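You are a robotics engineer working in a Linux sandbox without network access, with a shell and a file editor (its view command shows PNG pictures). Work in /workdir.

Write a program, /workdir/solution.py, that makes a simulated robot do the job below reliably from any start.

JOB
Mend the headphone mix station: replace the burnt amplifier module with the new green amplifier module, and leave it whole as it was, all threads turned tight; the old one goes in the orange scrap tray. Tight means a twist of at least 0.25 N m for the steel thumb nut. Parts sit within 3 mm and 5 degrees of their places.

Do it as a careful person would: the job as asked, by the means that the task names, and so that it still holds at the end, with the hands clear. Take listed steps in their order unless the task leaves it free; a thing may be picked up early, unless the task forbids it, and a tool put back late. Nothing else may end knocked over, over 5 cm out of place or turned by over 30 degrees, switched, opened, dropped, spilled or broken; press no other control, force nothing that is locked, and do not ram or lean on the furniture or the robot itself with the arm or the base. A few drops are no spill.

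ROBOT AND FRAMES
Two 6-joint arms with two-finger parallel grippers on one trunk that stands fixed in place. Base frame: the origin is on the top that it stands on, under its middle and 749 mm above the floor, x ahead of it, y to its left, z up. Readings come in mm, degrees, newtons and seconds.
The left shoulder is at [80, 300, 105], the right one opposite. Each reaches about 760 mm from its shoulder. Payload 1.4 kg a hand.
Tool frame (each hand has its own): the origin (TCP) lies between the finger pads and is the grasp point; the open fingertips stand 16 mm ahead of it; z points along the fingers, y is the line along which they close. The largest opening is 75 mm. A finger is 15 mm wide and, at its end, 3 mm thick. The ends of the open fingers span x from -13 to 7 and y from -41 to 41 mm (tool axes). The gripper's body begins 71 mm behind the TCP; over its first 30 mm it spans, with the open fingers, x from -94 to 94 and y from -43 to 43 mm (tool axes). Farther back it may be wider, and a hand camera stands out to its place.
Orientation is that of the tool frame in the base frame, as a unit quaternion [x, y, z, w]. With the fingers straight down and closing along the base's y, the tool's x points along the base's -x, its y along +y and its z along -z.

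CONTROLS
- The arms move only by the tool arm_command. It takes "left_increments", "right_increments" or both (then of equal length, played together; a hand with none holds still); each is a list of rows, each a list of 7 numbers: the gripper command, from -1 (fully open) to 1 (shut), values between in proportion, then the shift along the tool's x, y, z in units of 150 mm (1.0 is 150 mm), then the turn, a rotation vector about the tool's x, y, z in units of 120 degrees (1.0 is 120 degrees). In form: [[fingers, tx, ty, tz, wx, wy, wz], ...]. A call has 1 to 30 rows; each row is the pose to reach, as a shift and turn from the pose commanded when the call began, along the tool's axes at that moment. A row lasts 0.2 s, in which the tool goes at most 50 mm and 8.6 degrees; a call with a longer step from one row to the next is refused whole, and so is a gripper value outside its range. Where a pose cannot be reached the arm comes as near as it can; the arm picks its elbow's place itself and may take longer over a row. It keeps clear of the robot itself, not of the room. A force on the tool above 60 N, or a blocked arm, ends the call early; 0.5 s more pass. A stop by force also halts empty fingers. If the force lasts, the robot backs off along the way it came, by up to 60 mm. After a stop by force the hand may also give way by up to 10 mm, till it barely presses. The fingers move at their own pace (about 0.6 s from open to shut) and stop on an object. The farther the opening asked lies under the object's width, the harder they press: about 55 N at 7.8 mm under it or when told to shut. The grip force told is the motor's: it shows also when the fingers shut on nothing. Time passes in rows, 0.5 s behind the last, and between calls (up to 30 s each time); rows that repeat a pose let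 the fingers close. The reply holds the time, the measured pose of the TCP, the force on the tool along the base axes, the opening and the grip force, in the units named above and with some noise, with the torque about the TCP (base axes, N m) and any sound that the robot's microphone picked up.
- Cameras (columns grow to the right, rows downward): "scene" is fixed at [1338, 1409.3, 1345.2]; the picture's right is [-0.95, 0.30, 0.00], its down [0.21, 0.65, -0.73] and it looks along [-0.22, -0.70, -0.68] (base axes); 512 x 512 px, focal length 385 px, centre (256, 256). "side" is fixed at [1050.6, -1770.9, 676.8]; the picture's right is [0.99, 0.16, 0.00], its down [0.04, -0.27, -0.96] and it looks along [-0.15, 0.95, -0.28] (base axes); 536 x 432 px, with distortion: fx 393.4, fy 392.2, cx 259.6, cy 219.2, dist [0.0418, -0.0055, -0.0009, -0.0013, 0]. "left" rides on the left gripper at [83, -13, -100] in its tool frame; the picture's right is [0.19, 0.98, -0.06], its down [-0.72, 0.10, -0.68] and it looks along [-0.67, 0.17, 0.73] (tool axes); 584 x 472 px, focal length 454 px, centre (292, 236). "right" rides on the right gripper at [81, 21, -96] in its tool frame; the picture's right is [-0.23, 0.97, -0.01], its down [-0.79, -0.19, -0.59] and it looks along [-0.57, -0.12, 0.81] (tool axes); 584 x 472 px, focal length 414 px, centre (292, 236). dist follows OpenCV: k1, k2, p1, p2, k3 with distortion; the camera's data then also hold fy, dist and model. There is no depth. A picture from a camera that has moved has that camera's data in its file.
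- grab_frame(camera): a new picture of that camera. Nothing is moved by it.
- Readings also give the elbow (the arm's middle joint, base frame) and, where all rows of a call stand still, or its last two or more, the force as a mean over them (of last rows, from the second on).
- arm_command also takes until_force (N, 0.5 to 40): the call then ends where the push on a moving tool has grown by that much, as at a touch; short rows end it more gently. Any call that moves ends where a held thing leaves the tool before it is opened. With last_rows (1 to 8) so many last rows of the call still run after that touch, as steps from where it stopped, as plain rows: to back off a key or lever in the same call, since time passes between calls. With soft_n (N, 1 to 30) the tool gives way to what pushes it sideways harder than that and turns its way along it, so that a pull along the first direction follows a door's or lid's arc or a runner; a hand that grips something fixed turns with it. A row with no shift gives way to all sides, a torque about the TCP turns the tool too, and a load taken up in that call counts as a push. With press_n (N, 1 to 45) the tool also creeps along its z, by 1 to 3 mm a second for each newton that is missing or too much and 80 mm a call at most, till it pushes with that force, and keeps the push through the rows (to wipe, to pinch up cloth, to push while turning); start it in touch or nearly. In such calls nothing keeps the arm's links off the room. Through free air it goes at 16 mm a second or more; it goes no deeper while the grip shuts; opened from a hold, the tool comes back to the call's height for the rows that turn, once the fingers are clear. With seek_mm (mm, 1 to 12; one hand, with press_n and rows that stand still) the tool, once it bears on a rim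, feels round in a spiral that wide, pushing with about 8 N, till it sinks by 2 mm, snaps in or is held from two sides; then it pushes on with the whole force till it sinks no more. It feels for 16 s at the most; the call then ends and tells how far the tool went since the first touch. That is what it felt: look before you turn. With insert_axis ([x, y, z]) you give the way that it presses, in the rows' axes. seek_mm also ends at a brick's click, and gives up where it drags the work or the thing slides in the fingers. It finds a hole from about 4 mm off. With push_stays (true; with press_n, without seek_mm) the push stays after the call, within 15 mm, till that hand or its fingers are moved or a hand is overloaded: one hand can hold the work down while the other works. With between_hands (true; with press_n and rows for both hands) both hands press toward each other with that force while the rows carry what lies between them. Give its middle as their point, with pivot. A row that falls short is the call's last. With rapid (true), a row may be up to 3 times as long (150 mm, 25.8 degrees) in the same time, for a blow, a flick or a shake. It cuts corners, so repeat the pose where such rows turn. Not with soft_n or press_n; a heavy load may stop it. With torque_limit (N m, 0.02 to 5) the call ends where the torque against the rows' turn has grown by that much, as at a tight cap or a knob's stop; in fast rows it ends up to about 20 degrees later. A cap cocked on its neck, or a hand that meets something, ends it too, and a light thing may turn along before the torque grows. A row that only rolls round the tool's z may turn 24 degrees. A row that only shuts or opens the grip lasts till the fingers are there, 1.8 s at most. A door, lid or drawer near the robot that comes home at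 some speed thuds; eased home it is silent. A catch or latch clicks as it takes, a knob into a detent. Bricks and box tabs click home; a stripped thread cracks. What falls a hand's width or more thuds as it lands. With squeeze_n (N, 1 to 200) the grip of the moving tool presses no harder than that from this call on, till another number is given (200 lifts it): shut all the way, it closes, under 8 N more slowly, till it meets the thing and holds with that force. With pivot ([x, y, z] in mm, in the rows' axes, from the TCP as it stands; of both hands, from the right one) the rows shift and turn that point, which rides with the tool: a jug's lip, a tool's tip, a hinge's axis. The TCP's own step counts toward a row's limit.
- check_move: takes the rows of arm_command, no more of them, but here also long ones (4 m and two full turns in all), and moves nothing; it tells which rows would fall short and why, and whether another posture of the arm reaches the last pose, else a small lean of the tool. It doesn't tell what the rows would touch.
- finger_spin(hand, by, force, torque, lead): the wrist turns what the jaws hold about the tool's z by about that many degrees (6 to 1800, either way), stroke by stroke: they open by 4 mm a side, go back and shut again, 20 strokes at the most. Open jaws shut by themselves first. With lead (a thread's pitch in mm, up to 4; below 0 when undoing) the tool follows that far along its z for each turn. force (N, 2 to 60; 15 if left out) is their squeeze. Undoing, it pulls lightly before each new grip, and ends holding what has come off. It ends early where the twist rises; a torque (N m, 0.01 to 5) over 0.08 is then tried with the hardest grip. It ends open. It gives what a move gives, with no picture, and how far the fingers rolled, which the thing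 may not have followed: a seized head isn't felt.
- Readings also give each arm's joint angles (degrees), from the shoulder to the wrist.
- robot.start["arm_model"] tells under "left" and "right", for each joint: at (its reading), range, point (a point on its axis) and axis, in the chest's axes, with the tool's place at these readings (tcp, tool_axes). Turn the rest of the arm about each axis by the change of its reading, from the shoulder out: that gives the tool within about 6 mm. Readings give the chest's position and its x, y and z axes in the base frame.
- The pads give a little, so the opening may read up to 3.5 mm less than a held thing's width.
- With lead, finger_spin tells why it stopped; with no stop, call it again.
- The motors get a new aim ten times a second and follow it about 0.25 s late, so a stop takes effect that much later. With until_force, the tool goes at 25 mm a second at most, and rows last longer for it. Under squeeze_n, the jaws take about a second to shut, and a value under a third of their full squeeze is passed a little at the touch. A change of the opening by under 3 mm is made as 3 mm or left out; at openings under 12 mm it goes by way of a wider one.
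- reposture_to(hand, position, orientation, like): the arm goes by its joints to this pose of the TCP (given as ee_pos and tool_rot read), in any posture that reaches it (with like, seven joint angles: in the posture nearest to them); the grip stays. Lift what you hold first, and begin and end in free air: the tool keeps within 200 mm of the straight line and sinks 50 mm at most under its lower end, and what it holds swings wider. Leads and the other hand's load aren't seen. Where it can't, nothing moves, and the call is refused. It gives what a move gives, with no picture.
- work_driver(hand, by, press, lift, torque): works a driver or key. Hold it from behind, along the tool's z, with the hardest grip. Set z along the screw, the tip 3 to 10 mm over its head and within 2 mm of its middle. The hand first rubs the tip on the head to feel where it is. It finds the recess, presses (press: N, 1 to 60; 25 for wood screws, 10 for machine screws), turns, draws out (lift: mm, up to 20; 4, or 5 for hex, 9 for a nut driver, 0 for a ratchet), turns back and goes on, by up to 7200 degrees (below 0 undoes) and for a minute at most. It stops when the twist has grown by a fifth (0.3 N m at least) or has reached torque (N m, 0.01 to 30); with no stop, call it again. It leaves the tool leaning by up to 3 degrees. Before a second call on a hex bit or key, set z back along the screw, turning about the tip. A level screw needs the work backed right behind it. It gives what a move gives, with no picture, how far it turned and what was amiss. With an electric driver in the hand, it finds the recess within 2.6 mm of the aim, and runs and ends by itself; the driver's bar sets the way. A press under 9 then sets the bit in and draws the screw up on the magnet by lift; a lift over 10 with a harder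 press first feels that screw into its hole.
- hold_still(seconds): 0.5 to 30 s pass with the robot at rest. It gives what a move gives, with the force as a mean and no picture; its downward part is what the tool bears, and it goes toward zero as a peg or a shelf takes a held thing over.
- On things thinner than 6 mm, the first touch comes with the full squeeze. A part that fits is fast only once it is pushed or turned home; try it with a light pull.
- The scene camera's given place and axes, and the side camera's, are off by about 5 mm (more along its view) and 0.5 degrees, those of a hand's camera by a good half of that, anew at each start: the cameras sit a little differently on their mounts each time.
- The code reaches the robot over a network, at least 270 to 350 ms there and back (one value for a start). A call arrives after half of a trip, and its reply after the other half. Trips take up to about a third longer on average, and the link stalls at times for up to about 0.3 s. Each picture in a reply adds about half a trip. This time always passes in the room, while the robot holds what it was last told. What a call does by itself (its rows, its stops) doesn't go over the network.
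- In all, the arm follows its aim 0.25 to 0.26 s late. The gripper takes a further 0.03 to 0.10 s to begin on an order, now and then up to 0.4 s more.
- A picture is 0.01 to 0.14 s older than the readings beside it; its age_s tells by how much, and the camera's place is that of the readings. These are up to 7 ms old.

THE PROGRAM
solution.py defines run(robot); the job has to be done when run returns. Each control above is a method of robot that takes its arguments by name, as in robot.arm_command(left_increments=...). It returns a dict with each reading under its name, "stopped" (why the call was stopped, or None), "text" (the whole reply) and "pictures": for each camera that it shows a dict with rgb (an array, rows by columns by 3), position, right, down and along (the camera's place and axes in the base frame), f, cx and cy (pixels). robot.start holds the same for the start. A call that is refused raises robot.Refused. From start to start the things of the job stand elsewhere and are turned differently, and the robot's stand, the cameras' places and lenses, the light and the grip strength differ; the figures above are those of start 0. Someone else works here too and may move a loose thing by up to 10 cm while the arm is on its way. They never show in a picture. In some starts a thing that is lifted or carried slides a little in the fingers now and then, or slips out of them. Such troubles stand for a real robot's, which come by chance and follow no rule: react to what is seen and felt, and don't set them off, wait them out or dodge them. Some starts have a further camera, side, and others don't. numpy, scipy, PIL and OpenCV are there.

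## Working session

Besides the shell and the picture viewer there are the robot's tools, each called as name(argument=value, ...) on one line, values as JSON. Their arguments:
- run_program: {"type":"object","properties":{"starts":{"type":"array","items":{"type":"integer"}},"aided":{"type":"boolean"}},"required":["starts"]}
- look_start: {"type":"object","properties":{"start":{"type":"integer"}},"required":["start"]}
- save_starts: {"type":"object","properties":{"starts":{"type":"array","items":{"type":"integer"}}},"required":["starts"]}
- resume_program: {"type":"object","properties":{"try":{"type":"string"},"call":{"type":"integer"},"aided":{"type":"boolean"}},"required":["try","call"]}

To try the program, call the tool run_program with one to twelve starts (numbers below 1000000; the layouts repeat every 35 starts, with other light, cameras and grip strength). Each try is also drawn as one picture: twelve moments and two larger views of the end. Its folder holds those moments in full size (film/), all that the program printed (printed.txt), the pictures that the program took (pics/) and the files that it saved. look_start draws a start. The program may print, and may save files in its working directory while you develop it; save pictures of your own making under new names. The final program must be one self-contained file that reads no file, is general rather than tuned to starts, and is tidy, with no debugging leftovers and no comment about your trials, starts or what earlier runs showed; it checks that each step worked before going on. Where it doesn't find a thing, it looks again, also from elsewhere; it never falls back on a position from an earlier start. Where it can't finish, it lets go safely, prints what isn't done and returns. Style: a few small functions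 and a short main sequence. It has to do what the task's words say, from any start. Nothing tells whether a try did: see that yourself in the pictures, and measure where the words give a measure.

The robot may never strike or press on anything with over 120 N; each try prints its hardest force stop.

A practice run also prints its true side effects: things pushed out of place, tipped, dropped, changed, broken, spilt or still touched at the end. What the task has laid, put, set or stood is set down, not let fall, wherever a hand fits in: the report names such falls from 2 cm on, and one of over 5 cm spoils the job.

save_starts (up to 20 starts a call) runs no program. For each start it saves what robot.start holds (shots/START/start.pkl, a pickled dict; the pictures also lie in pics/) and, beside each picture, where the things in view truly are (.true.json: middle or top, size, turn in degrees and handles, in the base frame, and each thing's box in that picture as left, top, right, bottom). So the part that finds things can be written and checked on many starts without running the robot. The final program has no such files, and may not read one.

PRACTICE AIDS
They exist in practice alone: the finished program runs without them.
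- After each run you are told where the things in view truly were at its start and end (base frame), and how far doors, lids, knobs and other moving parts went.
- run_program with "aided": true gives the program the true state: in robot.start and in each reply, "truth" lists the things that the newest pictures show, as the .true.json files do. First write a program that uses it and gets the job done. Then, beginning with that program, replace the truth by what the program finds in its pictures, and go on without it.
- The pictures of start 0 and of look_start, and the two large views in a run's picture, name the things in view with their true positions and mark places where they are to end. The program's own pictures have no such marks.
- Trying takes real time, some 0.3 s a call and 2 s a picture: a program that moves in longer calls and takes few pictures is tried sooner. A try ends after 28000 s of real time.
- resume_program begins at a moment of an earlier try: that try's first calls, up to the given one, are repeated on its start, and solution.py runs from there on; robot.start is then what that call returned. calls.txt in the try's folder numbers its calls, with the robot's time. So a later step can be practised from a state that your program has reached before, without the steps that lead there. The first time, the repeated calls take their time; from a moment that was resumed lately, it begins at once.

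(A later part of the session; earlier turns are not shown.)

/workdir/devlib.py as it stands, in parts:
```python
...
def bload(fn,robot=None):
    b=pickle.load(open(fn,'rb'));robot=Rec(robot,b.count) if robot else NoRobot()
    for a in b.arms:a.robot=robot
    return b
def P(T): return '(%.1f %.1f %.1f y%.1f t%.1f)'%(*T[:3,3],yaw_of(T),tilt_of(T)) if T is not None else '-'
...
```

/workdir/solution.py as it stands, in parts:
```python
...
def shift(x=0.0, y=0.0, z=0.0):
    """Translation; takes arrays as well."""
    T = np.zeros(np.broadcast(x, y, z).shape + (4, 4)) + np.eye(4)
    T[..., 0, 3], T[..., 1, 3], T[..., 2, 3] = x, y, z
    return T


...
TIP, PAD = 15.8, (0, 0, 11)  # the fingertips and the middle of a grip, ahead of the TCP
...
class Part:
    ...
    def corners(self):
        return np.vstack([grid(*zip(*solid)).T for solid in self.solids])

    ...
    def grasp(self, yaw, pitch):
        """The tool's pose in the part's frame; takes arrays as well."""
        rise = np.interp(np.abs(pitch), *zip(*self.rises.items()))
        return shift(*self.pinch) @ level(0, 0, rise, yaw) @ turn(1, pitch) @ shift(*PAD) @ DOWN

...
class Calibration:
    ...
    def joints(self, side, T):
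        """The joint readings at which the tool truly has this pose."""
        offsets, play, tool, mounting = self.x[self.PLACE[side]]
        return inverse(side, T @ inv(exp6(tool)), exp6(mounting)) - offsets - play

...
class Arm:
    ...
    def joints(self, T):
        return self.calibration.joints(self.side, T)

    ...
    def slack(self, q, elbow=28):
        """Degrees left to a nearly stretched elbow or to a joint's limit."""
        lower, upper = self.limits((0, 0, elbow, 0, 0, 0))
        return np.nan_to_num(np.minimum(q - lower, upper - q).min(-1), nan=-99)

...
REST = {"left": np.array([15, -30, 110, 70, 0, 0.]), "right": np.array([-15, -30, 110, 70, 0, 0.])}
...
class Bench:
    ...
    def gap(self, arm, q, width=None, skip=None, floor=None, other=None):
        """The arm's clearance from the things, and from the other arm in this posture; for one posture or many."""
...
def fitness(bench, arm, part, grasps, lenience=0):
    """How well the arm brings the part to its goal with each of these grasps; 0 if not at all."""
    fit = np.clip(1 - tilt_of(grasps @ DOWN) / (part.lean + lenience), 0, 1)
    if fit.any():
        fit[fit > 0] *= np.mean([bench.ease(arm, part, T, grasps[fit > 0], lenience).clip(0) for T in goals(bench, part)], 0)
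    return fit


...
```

View /workdir/v/m1.png

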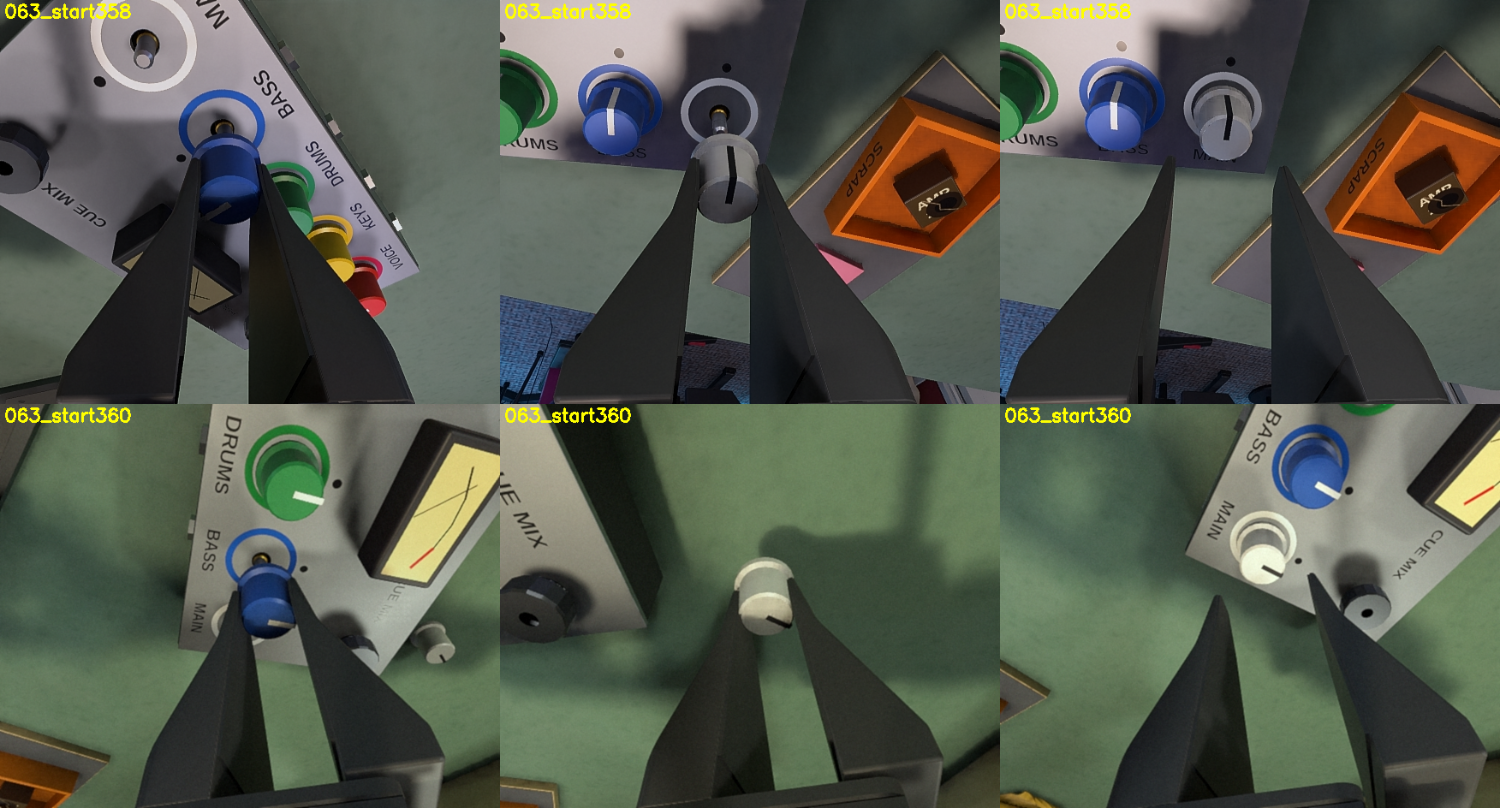

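run_program(starts=[364,365,366,367,368,369,370,371])

```text
start 364: the program ran to its end; ended at 2293 s after 1305 calls; force stops 0; side effects: none; picture: runs/064_start364/film.png
truly, at the start (base frame, mm): mix station case middle [403.0, -17.0, 21.0], turned 55.0 degrees; mix station faceplate middle [403.0, -17.0, 43.0], turned 55.0 degrees; green amplifier module middle [423.0, 359.0, 13.0], turned -134.0 degrees; steel thumb nut middle [325.0, -67.0, 42.0], turned 55.0 degrees; steel thumb nut middle [425.0, 73.0, 42.0], turned 55.0 degrees; red level knob middle [380.0, -104.0, 47.0], turned 55.0 degrees; yellow level knob middle [404.0, -70.0, 47.0], turned 55.0 degrees; green level knob middle [429.0, -36.0, 47.0], turned 55.0 degrees; blue level knob middle [453.0, -1.0, 47.0], turned 55.0 degrees; white level knob middle [478.0, 33.0, 47.0], turned 55.0 degrees; orange scrap tray top [270.0, 219.0, 5.0], turned -142.0 degrees; grey spares board middle [355.0, 294.0, 0.0], turned 104.0 degrees; orange scrap tray middle [270.0, 219.0, 12.0], turned -142.0 degrees; pink polishing cloth middle [195.0, -557.0, 10.0], its own corners [[210.0, -668.0, -7.0], [189.0, -576.0, -8.0], [103.0, -503.0, -8.0], [292.0, -538.0, -8.0]], 32% lying open; blue album cassette middle [331.0, -322.0, -271.0], turned -179.0 degrees; black stylus scale middle [379.0, 266.0, -295.0], turned 98.0 degrees
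truly, at the end (base frame, mm): mix station case middle [402.0, -15.0, 21.0], turned 55.0 degrees; mix station faceplate middle [402.0, -15.0, 43.0], turned 55.0 degrees; green amplifier module middle [382.0, -2.0, 17.0], turned 55.0 degrees; steel thumb nut middle [325.0, -66.0, 42.0], turned 159.0 degrees; steel thumb nut middle [424.0, 75.0, 42.0], turned 44.0 degrees; red level knob middle [380.0, -102.0, 47.0], turned 54.0 degrees; yellow level knob middle [404.0, -68.0, 47.0], turned 54.0 degrees; green level knob middle [428.0, -34.0, 47.0], turned 52.0 degrees; blue level knob middle [452.0, 1.0, 48.0], turned 54.0 degrees; white level knob middle [197.0, -178.0, 3.0], turned 14.0 degrees; orange scrap tray middle [270.0, 219.0, 12.0], turned -142.0 degrees; grey spares board middle [355.0, 294.0, 0.0], turned 104.0 degrees; pink polishing cloth middle [195.0, -557.0, 10.0], its own corners [[210.0, -668.0, -7.0], [189.0, -576.0, -8.0], [103.0, -503.0, -8.0], [292.0, -538.0, -8.0]], 32% lying open; yellow kids t-shirt middle [73.0, 560.0, 23.0], its own corners (two of the hem, then the upper outer ends) [[152.0, 568.0, -7.0], [81.0, 556.0, -7.0], [20.0, 656.0, -7.0], [132.0, 486.0, -7.0]], the middle of its top edge [-11.0, 579.0, -3.0], 20% lying open; box leaflet middle [-197.0, 442.0, 226.0], turned 90.0 degrees
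Stopped: the left arm finds no clear way. Not done: put the blue knob back; put the white knob back.

start 365: the program ran to its end; ended at 1957 s after 1117 calls; force stops 0; side effects: none; picture: runs/064_start365/film.png
truly, at the start (base frame, mm): mix station case middle [218.0, -105.0, 23.0], turned 54.0 degrees; mix station faceplate middle [218.0, -105.0, 45.0], turned 54.0 degrees; green amplifier module middle [462.0, 218.0, 15.0], turned 140.0 degrees; steel thumb nut middle [140.0, -155.0, 44.0], turned 54.0 degrees; steel thumb nut middle [241.0, -16.0, 44.0], turned 54.0 degrees; red level knob middle [195.0, -192.0, 49.0], turned 54.0 degrees; yellow level knob middle [219.0, -158.0, 49.0], turned 54.0 degrees; green level knob middle [244.0, -124.0, 49.0], turned 54.0 degrees; blue level knob middle [269.0, -90.0, 49.0], turned 54.0 degrees; white level knob middle [294.0, -56.0, 49.0], turned 54.0 degrees; orange scrap tray top [324.0, 285.0, 7.0], turned 178.0 degrees; grey spares board middle [366.0, 278.0, 2.0], turned 85.0 degrees; orange scrap tray middle [324.0, 285.0, 14.0], turned 178.0 degrees; pink polishing cloth middle [121.0, -551.0, 12.0], its own corners [[124.0, -663.0, -5.0], [113.0, -569.0, -5.0], [35.0, -487.0, -5.0], [219.0, -543.0, -5.0]], 32% lying open; yellow kids t-shirt middle [123.0, 573.0, 26.0], its own corners (two of the hem, then the upper outer ends) [[202.0, 572.0, -5.0], [129.0, 568.0, -5.0], [80.0, 674.0, -5.0], [172.0, 492.0, -5.0]], the middle of its top edge [41.0, 600.0, -1.0], 20% lying open
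truly, at the end (base frame, mm): mix station case middle [217.0, -104.0, 23.0], turned 53.0 degrees; mix station faceplate middle [217.0, -104.0, 45.0], turned 53.0 degrees; green amplifier module middle [198.0, -90.0, 19.0], turned 54.0 degrees; steel thumb nut middle [139.0, -153.0, 44.0], turned 61.0 degrees; steel thumb nut middle [241.0, -15.0, 44.0], turned 133.0 degrees; red level knob middle [193.0, -191.0, 49.0], turned 53.0 degrees; yellow level knob middle [218.0, -157.0, 49.0], turned 53.0 degrees; green level knob middle [243.0, -123.0, 49.0], turned 53.0 degrees; blue level knob middle [268.0, -90.0, 49.0], turned 53.0 degrees; white level knob middle [293.0, -56.0, 49.0], turned 53.0 degrees; burnt amplifier module middle [323.0, 287.0, 19.0], turned 178.0 degrees; orange scrap tray top [324.0, 285.0, 7.0], turned 178.0 degrees; orange scrap tray middle [324.0, 285.0, 14.0], turned 178.0 degrees; grey spares board middle [366.0, 278.0, 2.0], turned 85.0 degrees; pink polishing cloth middle [121.0, -551.0, 12.0], its own corners [[124.0, -663.0, -5.0], [113.0, -569.0, -5.0], [35.0, -487.0, -5.0], [219.0, -543.0, -5.0]], 32% lying open; yellow kids t-shirt middle [123.0, 573.0, 26.0], its own corners (two of the hem, then the upper outer ends) [[202.0, 572.0, -5.0], [129.0, 568.0, -5.0], [80.0, 674.0, -5.0], [172.0, 492.0, -5.0]], the middle of its top edge [41.0, 600.0, -1.0], 20% lying open
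The station is mended.

start 366: the program ran to its end; ended at 1966 s after 1043 calls; force stops 0; side effects: none; picture: runs/064_start366/film.png
truly, at the start (base frame, mm): mix station case middle [373.0, 98.0, 23.0], turned 97.0 degrees; mix station faceplate middle [373.0, 98.0, 45.0], turned 97.0 degrees; green amplifier module middle [421.0, 309.0, 15.0], turned 63.0 degrees; steel thumb nut middle [350.0, 8.0, 44.0], turned 97.0 degrees; steel thumb nut middle [329.0, 179.0, 44.0], turned 97.0 degrees; red level knob middle [415.0, 18.0, 49.0], turned 97.0 degrees; yellow level knob middle [410.0, 60.0, 49.0], turned 97.0 degrees; green level knob middle [405.0, 102.0, 49.0], turned 97.0 degrees; blue level knob middle [400.0, 143.0, 49.0], turned 97.0 degrees; white level knob middle [395.0, 185.0, 49.0], turned 97.0 degrees; orange scrap tray top [285.0, 385.0, 7.0], turned 95.0 degrees; orange scrap tray middle [285.0, 385.0, 14.0], turned 95.0 degrees; grey spares board middle [332.0, 368.0, 2.0], turned 90.0 degrees; white fan box left front ear middle [319.0, 227.0, -172.0], turned to -0.0 degrees (shut 90.0, open 0.0); white fan box front wall middle [313.0, 336.0, -172.0], turned to -0.0 degrees (shut 90.0, open 0.0); pink polishing cloth middle [158.0, -505.0, 12.0], its own corners [[171.0, -616.0, -5.0], [152.0, -523.0, -5.0], [67.0, -450.0, -5.0], [255.0, -488.0, -5.0]], 32% lying open
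truly, at the end (base frame, mm): mix station case middle [369.0, 95.0, 23.0], turned 97.0 degrees; mix station faceplate middle [369.0, 93.0, 45.0], turned 97.0 degrees; green amplifier module middle [346.0, 92.0, 19.0], turned 97.0 degrees; steel thumb nut middle [347.0, 5.0, 44.0], turned 119.0 degrees; steel thumb nut middle [325.0, 176.0, 44.0], turned 1.0 degrees; red level knob middle [412.0, 15.0, 49.0], turned 97.0 degrees; yellow level knob middle [406.0, 57.0, 49.0], turned 97.0 degrees; green level knob middle [401.0, 99.0, 49.0], turned 96.0 degrees; blue level knob middle [396.0, 140.0, 49.0], turned 99.0 degrees; white level knob middle [390.0, 182.0, 49.0], turned 96.0 degrees; burnt amplifier module middle [286.0, 386.0, 19.0], turned -85.0 degrees; orange scrap tray top [285.0, 385.0, 7.0], turned 95.0 degrees; orange scrap tray middle [285.0, 385.0, 14.0], turned 95.0 degrees; grey spares board middle [332.0, 368.0, 2.0], turned 90.0 degrees; pink polishing cloth middle [158.0, -505.0, 12.0], its own corners [[171.0, -616.0, -5.0], [152.0, -523.0, -5.0], [67.0, -450.0, -5.0], [255.0, -488.0, -5.0]], 32% lying open; white fan box middle [221.0, 333.0, -172.0], turned 92.0 degrees
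truly, parts that move: white fan box left front ear turns from 90 (shut) to 0 (open) degrees: -0 at the start, -0 to -0 on the way, -0 at the end; white fan box front wall turns from 90 (shut) to 0 (open) degrees: -0 at the start, -0 to -0 on the way, -0 at the end; white fan box left side turns from 90 (shut) to 0 (open) degrees: -0 at the start, -0 to -0 on the way, -0 at the end; white fan box wall top turns from 90 (shut) to 0 (open) degrees: 0 at the start, 0 to 0 on the way, 0 at the end; white fan box right front ear turns from 90 (shut) to 0 (open) degrees: -0 at the start, -0 to -0 on the way, -0 at the end; white fan box inner wall turns from 90 (shut) to 0 (open) degrees: 0 at the start, 0 to 0 on the way, 0 at the end
The station is mended.

start 367: the program ran to its end; ended at 1938 s after 1092 calls; force stops 0; side effects: none; picture: runs/064_start367/film.png
truly, at the start (base frame, mm): mix station case middle [339.0, 34.0, 22.0], turned 44.0 degrees; mix station faceplate middle [339.0, 34.0, 44.0], turned 44.0 degrees; green amplifier module middle [384.0, 312.0, 14.0], turned -95.0 degrees; steel thumb nut middle [254.0, -1.0, 43.0], turned 44.0 degrees; steel thumb nut middle [377.0, 119.0, 43.0], turned 44.0 degrees; red level knob middle [301.0, -47.0, 48.0], turned 44.0 degrees; yellow level knob middle [331.0, -18.0, 48.0], turned 44.0 degrees; green level knob middle [361.0, 11.0, 48.0], turned 44.0 degrees; blue level knob middle [391.0, 41.0, 48.0], turned 44.0 degrees; white level knob middle [422.0, 70.0, 48.0], turned 44.0 degrees; orange scrap tray top [248.0, 278.0, 6.0], turned 168.0 degrees; grey spares board middle [300.0, 267.0, 1.0], turned 83.0 degrees; orange scrap tray middle [248.0, 278.0, 13.0], turned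 168.0 degrees; pink polishing cloth middle [113.0, -572.0, 11.0], its own corners [[124.0, -684.0, -6.0], [106.0, -590.0, -6.0], [24.0, -514.0, -6.0], [211.0, -557.0, -6.0]], 32% lying open
truly, at the end (base frame, mm): mix station case middle [344.0, 71.0, 22.0], turned 43.0 degrees; mix station faceplate middle [344.0, 72.0, 44.0], turned 43.0 degrees; green amplifier module middle [328.0, 89.0, 18.0], turned 43.0 degrees; steel thumb nut middle [258.0, 38.0, 43.0], turned 78.0 degrees; steel thumb nut middle [384.0, 155.0, 43.0], turned 90.0 degrees; red level knob middle [304.0, -9.0, 48.0], turned 43.0 degrees; yellow level knob middle [335.0, 19.0, 48.0], turned 42.0 degrees; green level knob middle [366.0, 48.0, 48.0], turned 43.0 degrees; blue level knob middle [397.0, 76.0, 48.0], turned 43.0 degrees; white level knob middle [427.0, 105.0, 48.0], turned 42.0 degrees; orange scrap tray top [248.0, 279.0, 6.0], turned 168.0 degrees; orange scrap tray middle [248.0, 279.0, 13.0], turned 168.0 degrees; grey spares board middle [301.0, 268.0, 1.0], turned 84.0 degrees; pink polishing cloth middle [113.0, -572.0, 11.0], its own corners [[124.0, -684.0, -6.0], [106.0, -590.0, -6.0], [24.0, -514.0, -6.0], [211.0, -557.0, -6.0]], 32% lying open; yellow kids t-shirt middle [38.0, 549.0, 25.0], its own corners (two of the hem, then the upper outer ends) [[117.0, 554.0, -6.0], [45.0, 545.0, -6.0], [-11.0, 648.0, -6.0], [93.0, 473.0, -6.0]], the middle of its top edge [-46.0, 572.0, -2.0], 20% lying open
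The station is mended.

start 368: the program ran to its end; ended at 2227 s after 1306 calls; force stops 0; side effects: none; picture: runs/064_start368/film.png
truly, at the start (base frame, mm): mix station case middle [322.0, -180.0, 20.0], turned 78.0 degrees; mix station faceplate middle [322.0, -180.0, 43.0], turned 78.0 degrees; green amplifier module middle [291.0, 338.0, 4.0], turned 160.0 degrees; steel thumb nut middle [270.0, -256.0, 42.0], turned 78.0 degrees; steel thumb nut middle [307.0, -88.0, 42.0], turned 78.0 degrees; red level knob middle [335.0, -269.0, 47.0], turned 78.0 degrees; yellow level knob middle [344.0, -228.0, 47.0], turned 78.0 degrees; green level knob middle [353.0, -187.0, 47.0], turned 78.0 degrees; blue level knob middle [362.0, -146.0, 47.0], turned 78.0 degrees; white level knob middle [371.0, -105.0, 47.0], turned 78.0 degrees; orange scrap tray top [198.0, 199.0, 4.0], turned -33.0 degrees; grey spares board middle [253.0, 246.0, -1.0], turned 102.0 degrees; orange scrap tray middle [198.0, 199.0, 11.0], turned -33.0 degrees; pink polishing cloth middle [163.0, -602.0, 10.0], its own corners [[184.0, -712.0, -7.0], [158.0, -620.0, -8.0], [68.0, -553.0, -8.0], [259.0, -577.0, -8.0]], 32% lying open; black stylus scale middle [291.0, 227.0, -296.0], turned 102.0 degrees
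truly, at the end (base frame, mm): mix station case middle [318.0, -176.0, 20.0], turned 77.0 degrees; mix station faceplate middle [318.0, -176.0, 43.0], turned 77.0 degrees; green amplifier module middle [294.0, -170.0, 16.0], turned 79.0 degrees; steel thumb nut middle [265.0, -252.0, 42.0], turned 125.0 degrees; steel thumb nut middle [304.0, -85.0, 42.0], turned 138.0 degrees; red level knob middle [330.0, -265.0, 47.0], turned 76.0 degrees; yellow level knob middle [340.0, -224.0, 47.0], turned 77.0 degrees; green level knob middle [349.0, -183.0, 47.0], turned 77.0 degrees; blue level knob middle [358.0, -142.0, 47.0], turned 77.0 degrees; white level knob middle [368.0, -101.0, 47.0], turned 78.0 degrees; burnt amplifier module middle [198.0, 199.0, 16.0], turned -2.0 degrees; orange scrap tray top [198.0, 199.0, 4.0], turned -33.0 degrees; grey spares board middle [253.0, 246.0, -1.0], turned 102.0 degrees; orange scrap tray middle [198.0, 199.0, 11.0], turned -33.0 degrees; pink polishing cloth middle [163.0, -602.0, 10.0], its own corners [[184.0, -712.0, -7.0], [158.0, -620.0, -8.0], [68.0, -553.0, -8.0], [259.0, -577.0, -8.0]], 32% lying open; yellow kids t-shirt middle [-23.0, 507.0, 23.0], its own corners (two of the hem, then the upper outer ends) [[55.0, 520.0, -7.0], [-15.0, 503.0, -7.0], [-82.0, 600.0, -8.0], [40.0, 436.0, -8.0]], the middle of its top edge [-108.0, 520.0, -4.0], 20% lying open
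The station is mended.

start 369: the program ran to its end; ended at 2209 s after 1219 calls; force stops 0; side effects: none; picture: runs/064_start369/film.png
truly, at the start (base frame, mm): mix station case middle [203.0, -107.0, 27.0], turned 92.0 degrees; mix station faceplate middle [203.0, -107.0, 50.0], turned 92.0 degrees; green amplifier module middle [337.0, 286.0, 19.0], turned 16.0 degrees; steel thumb nut middle [172.0, -194.0, 49.0], turned 92.0 degrees; red level knob middle [238.0, -189.0, 54.0], turned 92.0 degrees; yellow level knob middle [236.0, -147.0, 54.0], turned 92.0 degrees; green level knob middle [235.0, -105.0, 54.0], turned 92.0 degrees; blue level knob middle [233.0, -63.0, 54.0], turned 92.0 degrees; orange scrap tray top [210.0, 237.0, 11.0], turned 101.0 degrees; grey spares board middle [254.0, 232.0, 6.0], turned 93.0 degrees; orange scrap tray middle [210.0, 237.0, 18.0], turned 101.0 degrees; white fan box inner wall middle [342.0, 223.0, -167.0], turned to 0.0 degrees (shut 90.0, open 0.0); brown goods board middle [238.0, 470.0, -164.0], turned 85.0 degrees; blue album cassette middle [256.0, -377.0, -265.0], turned -163.0 degrees; black stylus scale middle [321.0, 198.0, -289.0], turned 94.0 degrees; yellow kids t-shirt middle [50.0, 519.0, 30.0], its own corners (two of the hem, then the upper outer ends) [[129.0, 521.0, 0.0], [56.0, 515.0, -1.0], [4.0, 619.0, -1.0], [102.0, 440.0, -1.0]], the middle of its top edge [-33.0, 544.0, 3.0], 20% lying open
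truly, at the end (base frame, mm): mix station case middle [196.0, -106.0, 27.0], turned 92.0 degrees; mix station faceplate middle [195.0, -107.0, 50.0], turned 92.0 degrees; green amplifier module middle [172.0, -106.0, 24.0], turned 92.0 degrees; steel thumb nut middle [164.0, -193.0, 49.0], turned -132.0 degrees; steel thumb nut middle [159.0, -21.0, 49.0], turned 139.0 degrees; red level knob middle [230.0, -189.0, 54.0], turned 91.0 degrees; yellow level knob middle [229.0, -147.0, 54.0], turned 92.0 degrees; green level knob middle [228.0, -105.0, 54.0], turned 92.0 degrees; blue level knob middle [226.0, -63.0, 54.0], turned 92.0 degrees; burnt amplifier module middle [211.0, 244.0, 23.0], turned -168.0 degrees; orange scrap tray top [210.0, 238.0, 11.0], turned 101.0 degrees; orange scrap tray middle [210.0, 238.0, 18.0], turned 101.0 degrees; grey spares board middle [254.0, 232.0, 6.0], turned 93.0 degrees; yellow kids t-shirt middle [50.0, 519.0, 30.0], its own corners (two of the hem, then the upper outer ends) [[129.0, 521.0, 0.0], [56.0, 515.0, -1.0], [4.0, 619.0, -1.0], [102.0, 440.0, -1.0]], the middle of its top edge [-33.0, 544.0, 3.0], 20% lying open; pink polishing cloth middle [80.0, -604.0, 16.0], its own corners [[86.0, -716.0, -1.0], [73.0, -622.0, -1.0], [-7.0, -543.0, -1.0], [178.0, -593.0, -1.0]], 32% lying open; brown goods board middle [238.0, 470.0, -164.0], turned 85.0 degrees
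truly, parts that move: white fan box inner wall turns from 90 (shut) to 0 (open) degrees: 0 at the start, 0 to 0 on the way, 0 at the end
The station is mended.

start 370: the program ran to its end; ended at 1939 s after 1045 calls; force stops 0; side effects: none; picture: runs/064_start370/film.png
truly, at the start (base frame, mm): mix station case middle [279.0, -217.0, 20.0], turned -53.0 degrees; mix station faceplate middle [279.0, -217.0, 42.0], turned -53.0 degrees; green amplifier module middle [80.0, -523.0, 11.0], turned -139.0 degrees; steel thumb nut middle [254.0, -128.0, 41.0], turned -53.0 degrees; steel thumb nut middle [358.0, -265.0, 41.0], turned -53.0 degrees; red level knob middle [203.0, -170.0, 46.0], turned -53.0 degrees; yellow level knob middle [228.0, -203.0, 46.0], turned -53.0 degrees; green level knob middle [254.0, -237.0, 46.0], turned -53.0 degrees; blue level knob middle [279.0, -270.0, 46.0], turned -53.0 degrees; white level knob middle [305.0, -303.0, 46.0], turned -53.0 degrees; orange scrap tray top [156.0, -486.0, 4.0], turned 109.0 degrees; pink polishing cloth middle [326.0, 353.0, 9.0], its own corners [[323.0, 465.0, -8.0], [334.0, 371.0, -9.0], [412.0, 290.0, -9.0], [228.0, 344.0, -9.0]], 32% lying open; mix station leaflet middle [631.0, -236.0, 225.0], turned -96.0 degrees; care kit leaflet middle [652.0, 219.0, 225.0], turned -93.0 degrees; orange scrap tray middle [156.0, -486.0, 11.0], turned 109.0 degrees; grey spares board middle [113.0, -483.0, -1.0], turned -88.0 degrees
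truly, at the end (base frame, mm): mix station case middle [277.0, -228.0, 20.0], turned -53.0 degrees; mix station faceplate middle [278.0, -228.0, 42.0], turned -53.0 degrees; steel thumb nut middle [252.0, -139.0, 41.0], turned 10.0 degrees; steel thumb nut middle [357.0, -276.0, 41.0], turned 109.0 degrees; red level knob middle [201.0, -180.0, 46.0], turned -54.0 degrees; yellow level knob middle [227.0, -214.0, 46.0], turned -54.0 degrees; green level knob middle [252.0, -247.0, 46.0], turned -53.0 degrees; blue level knob middle [277.0, -281.0, 46.0], turned -54.0 degrees; white level knob middle [303.0, -314.0, 46.0], turned -54.0 degrees; burnt amplifier module middle [157.0, -486.0, 16.0], turned -71.0 degrees; orange scrap tray top [156.0, -486.0, 4.0], turned 109.0 degrees; pink polishing cloth middle [326.0, 353.0, 9.0], its own corners [[323.0, 465.0, -8.0], [334.0, 371.0, -9.0], [412.0, 290.0, -9.0], [228.0, 344.0, -9.0]], 32% lying open; orange scrap tray middle [156.0, -486.0, 11.0], turned 109.0 degrees; grey spares board middle [113.0, -483.0, -1.0], turned -88.0 degrees; mix station leaflet middle [631.0, -236.0, 225.0], turned -96.0 degrees; care kit leaflet middle [652.0, 219.0, 225.0], turned -93.0 degrees
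truly, parts that move: white fan box inner wall turns from 90 (shut) to 0 (open) degrees: 0 at the start, 0 to 0 on the way, 0 at the end
The station is mended.

start 371: the program ran to its end; ended at 2098 s after 1153 calls; force stops 0; side effects: none; picture: runs/064_start371/film.png
truly, at the start (base frame, mm): mix station case middle [220.0, 16.0, 23.0], turned 70.0 degrees; mix station faceplate middle [220.0, 16.0, 46.0], turned 70.0 degrees; green amplifier module middle [352.0, 240.0, 15.0], turned -105.0 degrees; steel thumb nut middle [158.0, -53.0, 45.0], turned 70.0 degrees; steel thumb nut middle [217.0, 108.0, 45.0], turned 70.0 degrees; red level knob middle [221.0, -74.0, 50.0], turned 70.0 degrees; yellow level knob middle [235.0, -34.0, 50.0], turned 70.0 degrees; green level knob middle [250.0, 5.0, 50.0], turned 70.0 degrees; blue level knob middle [264.0, 45.0, 50.0], turned 70.0 degrees; white level knob middle [279.0, 84.0, 50.0], turned 70.0 degrees; orange scrap tray top [215.0, 257.0, 7.0], turned -18.0 degrees; grey spares board middle [264.0, 278.0, 2.0], turned 96.0 degrees; orange scrap tray middle [215.0, 257.0, 14.0], turned -18.0 degrees; pink polishing cloth middle [137.0, -583.0, 13.0], its own corners [[151.0, -695.0, -4.0], [130.0, -602.0, -5.0], [45.0, -529.0, -5.0], [234.0, -565.0, -5.0]], 32% lying open
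truly, at the end (base frame, mm): mix station case middle [211.0, 19.0, 23.0], turned 66.0 degrees; mix station faceplate middle [211.0, 18.0, 46.0], turned 66.0 degrees; green amplifier module middle [189.0, 28.0, 20.0], turned 66.0 degrees; steel thumb nut middle [145.0, -46.0, 45.0], turned 129.0 degrees; red level knob middle [206.0, -71.0, 50.0], turned 65.0 degrees; yellow level knob middle [223.0, -33.0, 50.0], turned 66.0 degrees; green level knob middle [240.0, 6.0, 50.0], turned 66.0 degrees; blue level knob middle [257.0, 44.0, 50.0], turned 66.0 degrees; white level knob middle [274.0, 83.0, 50.0], turned 66.0 degrees; burnt amplifier module middle [213.0, 256.0, 19.0], turned -78.0 degrees; orange scrap tray top [215.0, 258.0, 7.0], turned -18.0 degrees; grey spares board middle [264.0, 278.0, 2.0], turned 96.0 degrees; orange scrap tray middle [215.0, 258.0, 14.0], turned -18.0 degrees; pink polishing cloth middle [137.0, -583.0, 13.0], its own corners [[151.0, -695.0, -4.0], [130.0, -602.0, -5.0], [45.0, -529.0, -5.0], [234.0, -565.0, -5.0]], 32% lying open; yellow kids t-shirt middle [17.0, 534.0, 26.0], its own corners (two of the hem, then the upper outer ends) [[96.0, 542.0, -4.0], [24.0, 530.0, -4.0], [-37.0, 630.0, -5.0], [75.0, 460.0, -5.0]], the middle of its top edge [-68.0, 553.0, -1.0], 20% lying open
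The station is mended.
```

```bash
cd /workdir && cp solution.py old/solution_run064.py && sed -n '1180,1305p' runs/064_start364/calls.txt | awk '{printf "%s:%s:%s ",$1,$2,substr($4,1,2)}'; echo; cat > x.py <<'E'
from devlib import *
b=bload('runs/050_start154/ck18.pkl');print(P(b.station),b.front)
for part in b.knobs:
    part.seated=True
    upright = part.grasp(np.array(part.yaws), 0)
    for arm in b.arms:
        f=fitness(b, arm, part, upright, 3)
        on_top = part.home @ shift(z=part.rise + part.corners[:, 2].max() + TIP - upright[0, 2, 3])
        q=arm.joints(shift(z=32) @ b.station @on_top @ upright[f.argmax()])
        print(part.name,arm.side,f.max().round(1),q,arm.slack(q).round(1),b.gap(arm,q,0,other=REST[arm.other.side]))
E
python x.py
python - <<'E'
import cv2,numpy as np,glob
fs=[f for f in sorted(glob.glob(f'/workdir/runs/064_start364/pics/*.png'),key=lambda f:int(f.split('/')[-1].split('_')[0])) if 'left' in f or 'right' in f]
print([f.split('/')[-1][:-4] for f in fs[-24:]])
ims=[]
for f in fs[-16:-4]:
    i=cv2.resize(cv2.imread(f),(400,323));cv2.putText(i,f.split('/')[-1][:-4],(5,20),0,.6,(0,255,255),2);ims.append(i)
cv2.imwrite('/workdir/v/m1.png',np.vstack([np.hstack(ims[k:k+4]) for k in (0,4,8)]))
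E
```

```text
1180:2116.1:ch 1181:2121.2:ar 1182:2121.5:gr 1183:2123.5:ar 1184:2124.8:ar 1185:2126.1:ar 1186:2126.4:gr 1187:2128.0:ar 1188:2128.4:gr 1189:2130.0:ar 1190:2130.3:gr 1191:2131.9:ar 1192:2132.3:gr 1193:2134.5:ar 1194:2136.3:ar 1195:2138.2:ar 1196:2140.7:ar 1197:2143.1:ar 1198:2144.2:ar 1199:2145.6:ar 1200:2146.0:ch 1201:2148.1:ar 1202:2149.5:ar 1203:2150.2:ch 1204:2155.9:ar 1205:2156.2:gr 1206:2157.8:ar 1207:2158.1:ch 1208:2160.0:ar 1209:2162.8:ar 1210:2165.7:ar 1211:2166.1:ch 1212:2167.9:ar 1213:2168.3:gr 1214:2169.9:ar 1215:2170.3:ch 1216:2174.7:ar 1217:2175.6:ch 1218:2181.4:ar 1219:2181.8:gr 1220:2183.8:ar 1221:2184.2:ch 1222:2185.8:ar 1223:2186.2:gr 1224:2188.1:ar 1225:2190.2:ar 1226:2190.5:gr 1227:2191.1:ch 1228:2193.1:ar 1229:2193.5:gr 1230:2194.1:ch 1231:2198.7:ar 1232:2199.1:gr 1233:2201.1:ar 1234:2202.4:ar 1235:2203.7:ar 1236:2204.1:gr 1237:2205.7:ar 1238:2206.1:gr 1239:2207.7:ar 1240:2208.0:gr 1241:2209.6:ar 1242:2209.9:gr 1243:2211.6:ar 1244:2211.9:gr 1245:2213.5:ar 1246:2213.9:gr 1247:2215.5:ar 1248:2215.8:gr 1249:2217.4:ar 1250:2217.8:gr 1251:2219.4:ar 1252:2219.7:gr 1253:2221.9:ar 1254:2223.8:ar 1255:2225.7:ar 1256:2228.3:ar 1257:2230.8:ar 1258:2231.8:ar 1259:2233.3:ar 1260:2233.7:ch 1261:2235.7:ar 1262:2237.0:ar 1263:2238.1:ar 1264:2239.2:ar 1265:2239.8:ch 1266:2243.5:ar 1267:2243.9:gr 1268:2245.3:ar 1269:2246.3:ar 1270:2247.4:ar 1271:2248.1:ch 1272:2250.6:ar 1273:2250.9:gr 1274:2252.3:ar 1275:2253.4:ar 1276:2254.4:ar 1277:2255.2:ch 1278:2259.4:ar 1279:2259.8:gr 1280:2261.2:ar 1281:2262.2:ar 1282:2263.3:ar 1283:2264.0:ch 1284:2266.3:ar 1285:2266.6:gr 1286:2268.0:ar 1287:2269.1:ar 1288:2270.1:ar 1289:2270.8:ch 1290:2273.3:ar 1291:2273.7:gr 1292:2275.1:ar 1293:2276.2:ar 1294:2277.3:ar 1295:2278.0:ch 1296:2280.1:ar 1297:2280.4:gr 1298:2281.8:ar 1299:2282.8:ar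 1300:2283.9:ar 1301:2284.7:ch 1302:2286.7:ar 1303:2287.1:gr 1304:2287.8:ch 1305:2292.8:ar 
(412.4 -28.2 35.7 y51.2 t0.0) 568.2267963072443
['1258_right', '1272_right', '1280_right', '1286_left', '1290_left', '1293_left', '1296_left', '1299_left', '1303_left', '1305_left', '1307_left', '1309_left', '1311_left', '1313_left', '1315_left', '1317_left', '1319_left', '1334_left', '1341_left', '1347_left', '1353_left', '1359_left', '1365_left', '1371_left']Traceback (most recent call last):
  File "/workdir/x.py", line 10, in <module>
    print(part.name,arm.side,f.max().round(1),q,arm.slack(q).round(1),b.gap(arm,q,0,other=REST[arm.other.side]))
                                                                      ~~~~~^^^^^^^^^^^^^^^^^^^^^^^^^^^^^^^^^^^^
  File "/workdir/sol.py", line 1099, in gap
    gaps += [gap_to_spheres(centres, radii, *spheres(arm.other, other)) - 4, self.guard(arm, q, width, other)]
                                             ~~~~~~~^^^^^^^^^^^^^^^^^^
  File "/workdir/sol.py", line 973, in spheres
    F = frames(arm.side, q + true * arm.calibration.offsets(arm.side), arm.calibration.mounting(arm.side) if true else SAME)
                                                                       ~~~~~~~~~~~~~~~~~~~~~~~~^^^^^^^^^^
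  File "/workdir/sol.py", line 638, in mounting
    return exp6(self.x[self.PLACE[side][3]])
                ~~~~~~^^^^^^^^^^^^^^^^^^^^^
IndexError: index 42 is out of bounds for axis 0 with size 40
```

View /workdir/v/m1.png

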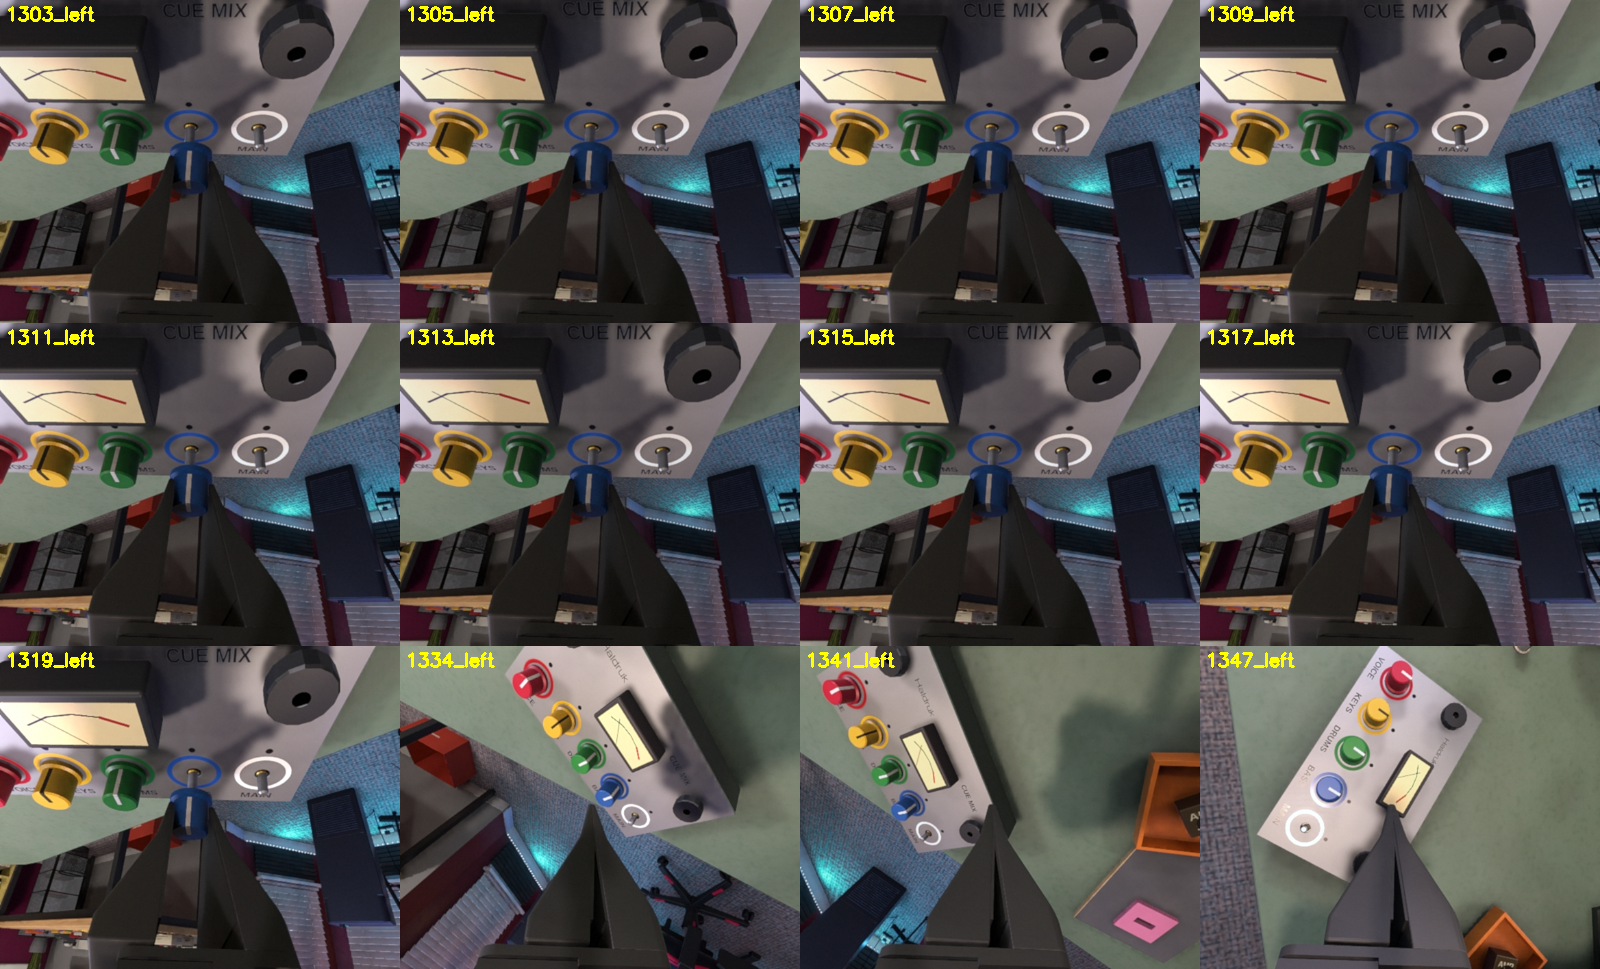

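```bash
cd /workdir && cat mc.py | head -50; cat fake.py | head -40
```

```text
"how often a part that lies anyhow can be fetched"
from devlib import *
import glob,collections
rng=np.random.default_rng(int(sys.argv[1]));R=collections.defaultdict(list);t=time.time()
for f in sorted(glob.glob('runs/05[123]*/ck10.pkl'))[int(sys.argv[1])%2::2]:
    for kind,lie in [('m',180),('m',90),('k',93),('k',93),('k',180),('n',48),('n',90),('n',180)]:
        if kind!='m':f=f.replace('ck10','ck12')
        if not os.path.exists(f):continue
        b=bload(f);p={'m':b.new,'k':b.knobs[rng.integers(5)],'n':b.nuts[rng.integers(2)]}[kind]
        others=np.any([b.footprint(o) for o in b.standing()+[b.case] if o is not p],0)
        while True:
            xy=p.T[:2,3]+rng.uniform(-80,80,2)
            if on_chart(room_in(b.top|b.footprint(p)),np.r_[xy,0][None])[0]>12 and on_chart(room_in(~others),np.r_[xy,0][None])[0]>25:break
        L=turn(0,lie)@turn(2,90*rng.integers(4) if kind=='m' else rng.uniform(0,360))
        p.T=level(*xy,b.table-apply(L,p.corners)[:,2].min(),rng.uniform(0,360))@L;b.admit(p,112);T0=p.T
        n=0;t1=time.time()
        try:
            while n<5:
                arm,g=plan_pick(b,p);n+=1
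                if fitness(b,arm,p,g[None],3).any():break
                p.T=plan_spot(b,arm,p,g)[0]
                if tilt_of(p.T)>100:
                    ax=np.cross(p.T[:3,2],(0,0,1));p.T[:3,:3]=exp6(np.r_[0,0,0,18*ax/norm(ax)])[:3,:3]@p.T[:3,:3];p.T[2,3]+=b.table-apply(p.T,p.corners)[:,2].min()
            else:n=8
        except Trouble:n=90+n
        if n>4:print(f.split('/')[1],kind,lie,P(T0),T0[:3,2],n,'%.0fs'%(time.time()-t1),flush=True)
        R[kind,lie].append(n)
for l in R:print(l,sorted(collections.Counter(R[l]).items()))
print(time.time()-t)
"an offline stand-in for the robot: follows commands exactly, shows the start's pictures"
from devlib import *
class Fake:
    Refused=RuntimeError
    def __init__(s,n):
        s.start=pickle.load(open(f'/workdir/shots/{n}/start.pkl','rb'));s.r=dict(s.start,stopped=None,text='t:');s.rows=0
        s.T={k:pose(Rotation.from_quat(s.start[k+'_tool_rot']).as_matrix(),s.start[k+'_ee_pos']) for k in SHOULDER}
        s.m={k:inv(s.T[k])@camera_pose(s.start['pictures'][k]) for k in SHOULDER}
    def arm_command(s,**k):
        for side in SHOULDER:
            if side+'_increments' in k:
                r=np.array(k[side+'_increments']);s.rows+=len(r)+4;r=r[-1];s.T[side]=T=s.T[side]@exp6(np.r_[r[1:4]*150,r[4:]*120])
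                s.r[side+'_ee_pos']=T[:3,3];s.r[side+'_tool_rot']=Rotation.from_matrix(T[:3,:3]).as_quat();s.r[side+'_width']=(1-r[0])*37.5;m=1 if side=='right' else -1;s.r[side+'_joint angles']=np.insert(inverse(side,T)*(m,1,1,1,m,m)+(0,0,0,0,90,0),2,0)
        return dict(s.r,t=s.rows*.2)
    def check_move(s,**k):s.rows+=2;return dict(text='t:',stopped=None)
    def grab_frame(s,camera):
        C=s.T[camera]@s.m[camera]
        return dict(text='',pictures={camera:dict(s.start['pictures'][camera],position=C[:3,3],right=C[:3,0],down=C[:3,1],along=C[:3,2])})
    def reposture_to(s,hand,position,orientation,like):
        s.T[hand]=pose(Rotation.from_quat(orientation).as_matrix(),position)
        return s.arm_command(**{hand+'_increments':[[1-s.r[hand+'_width']/37.5]+[0]*6]})
```

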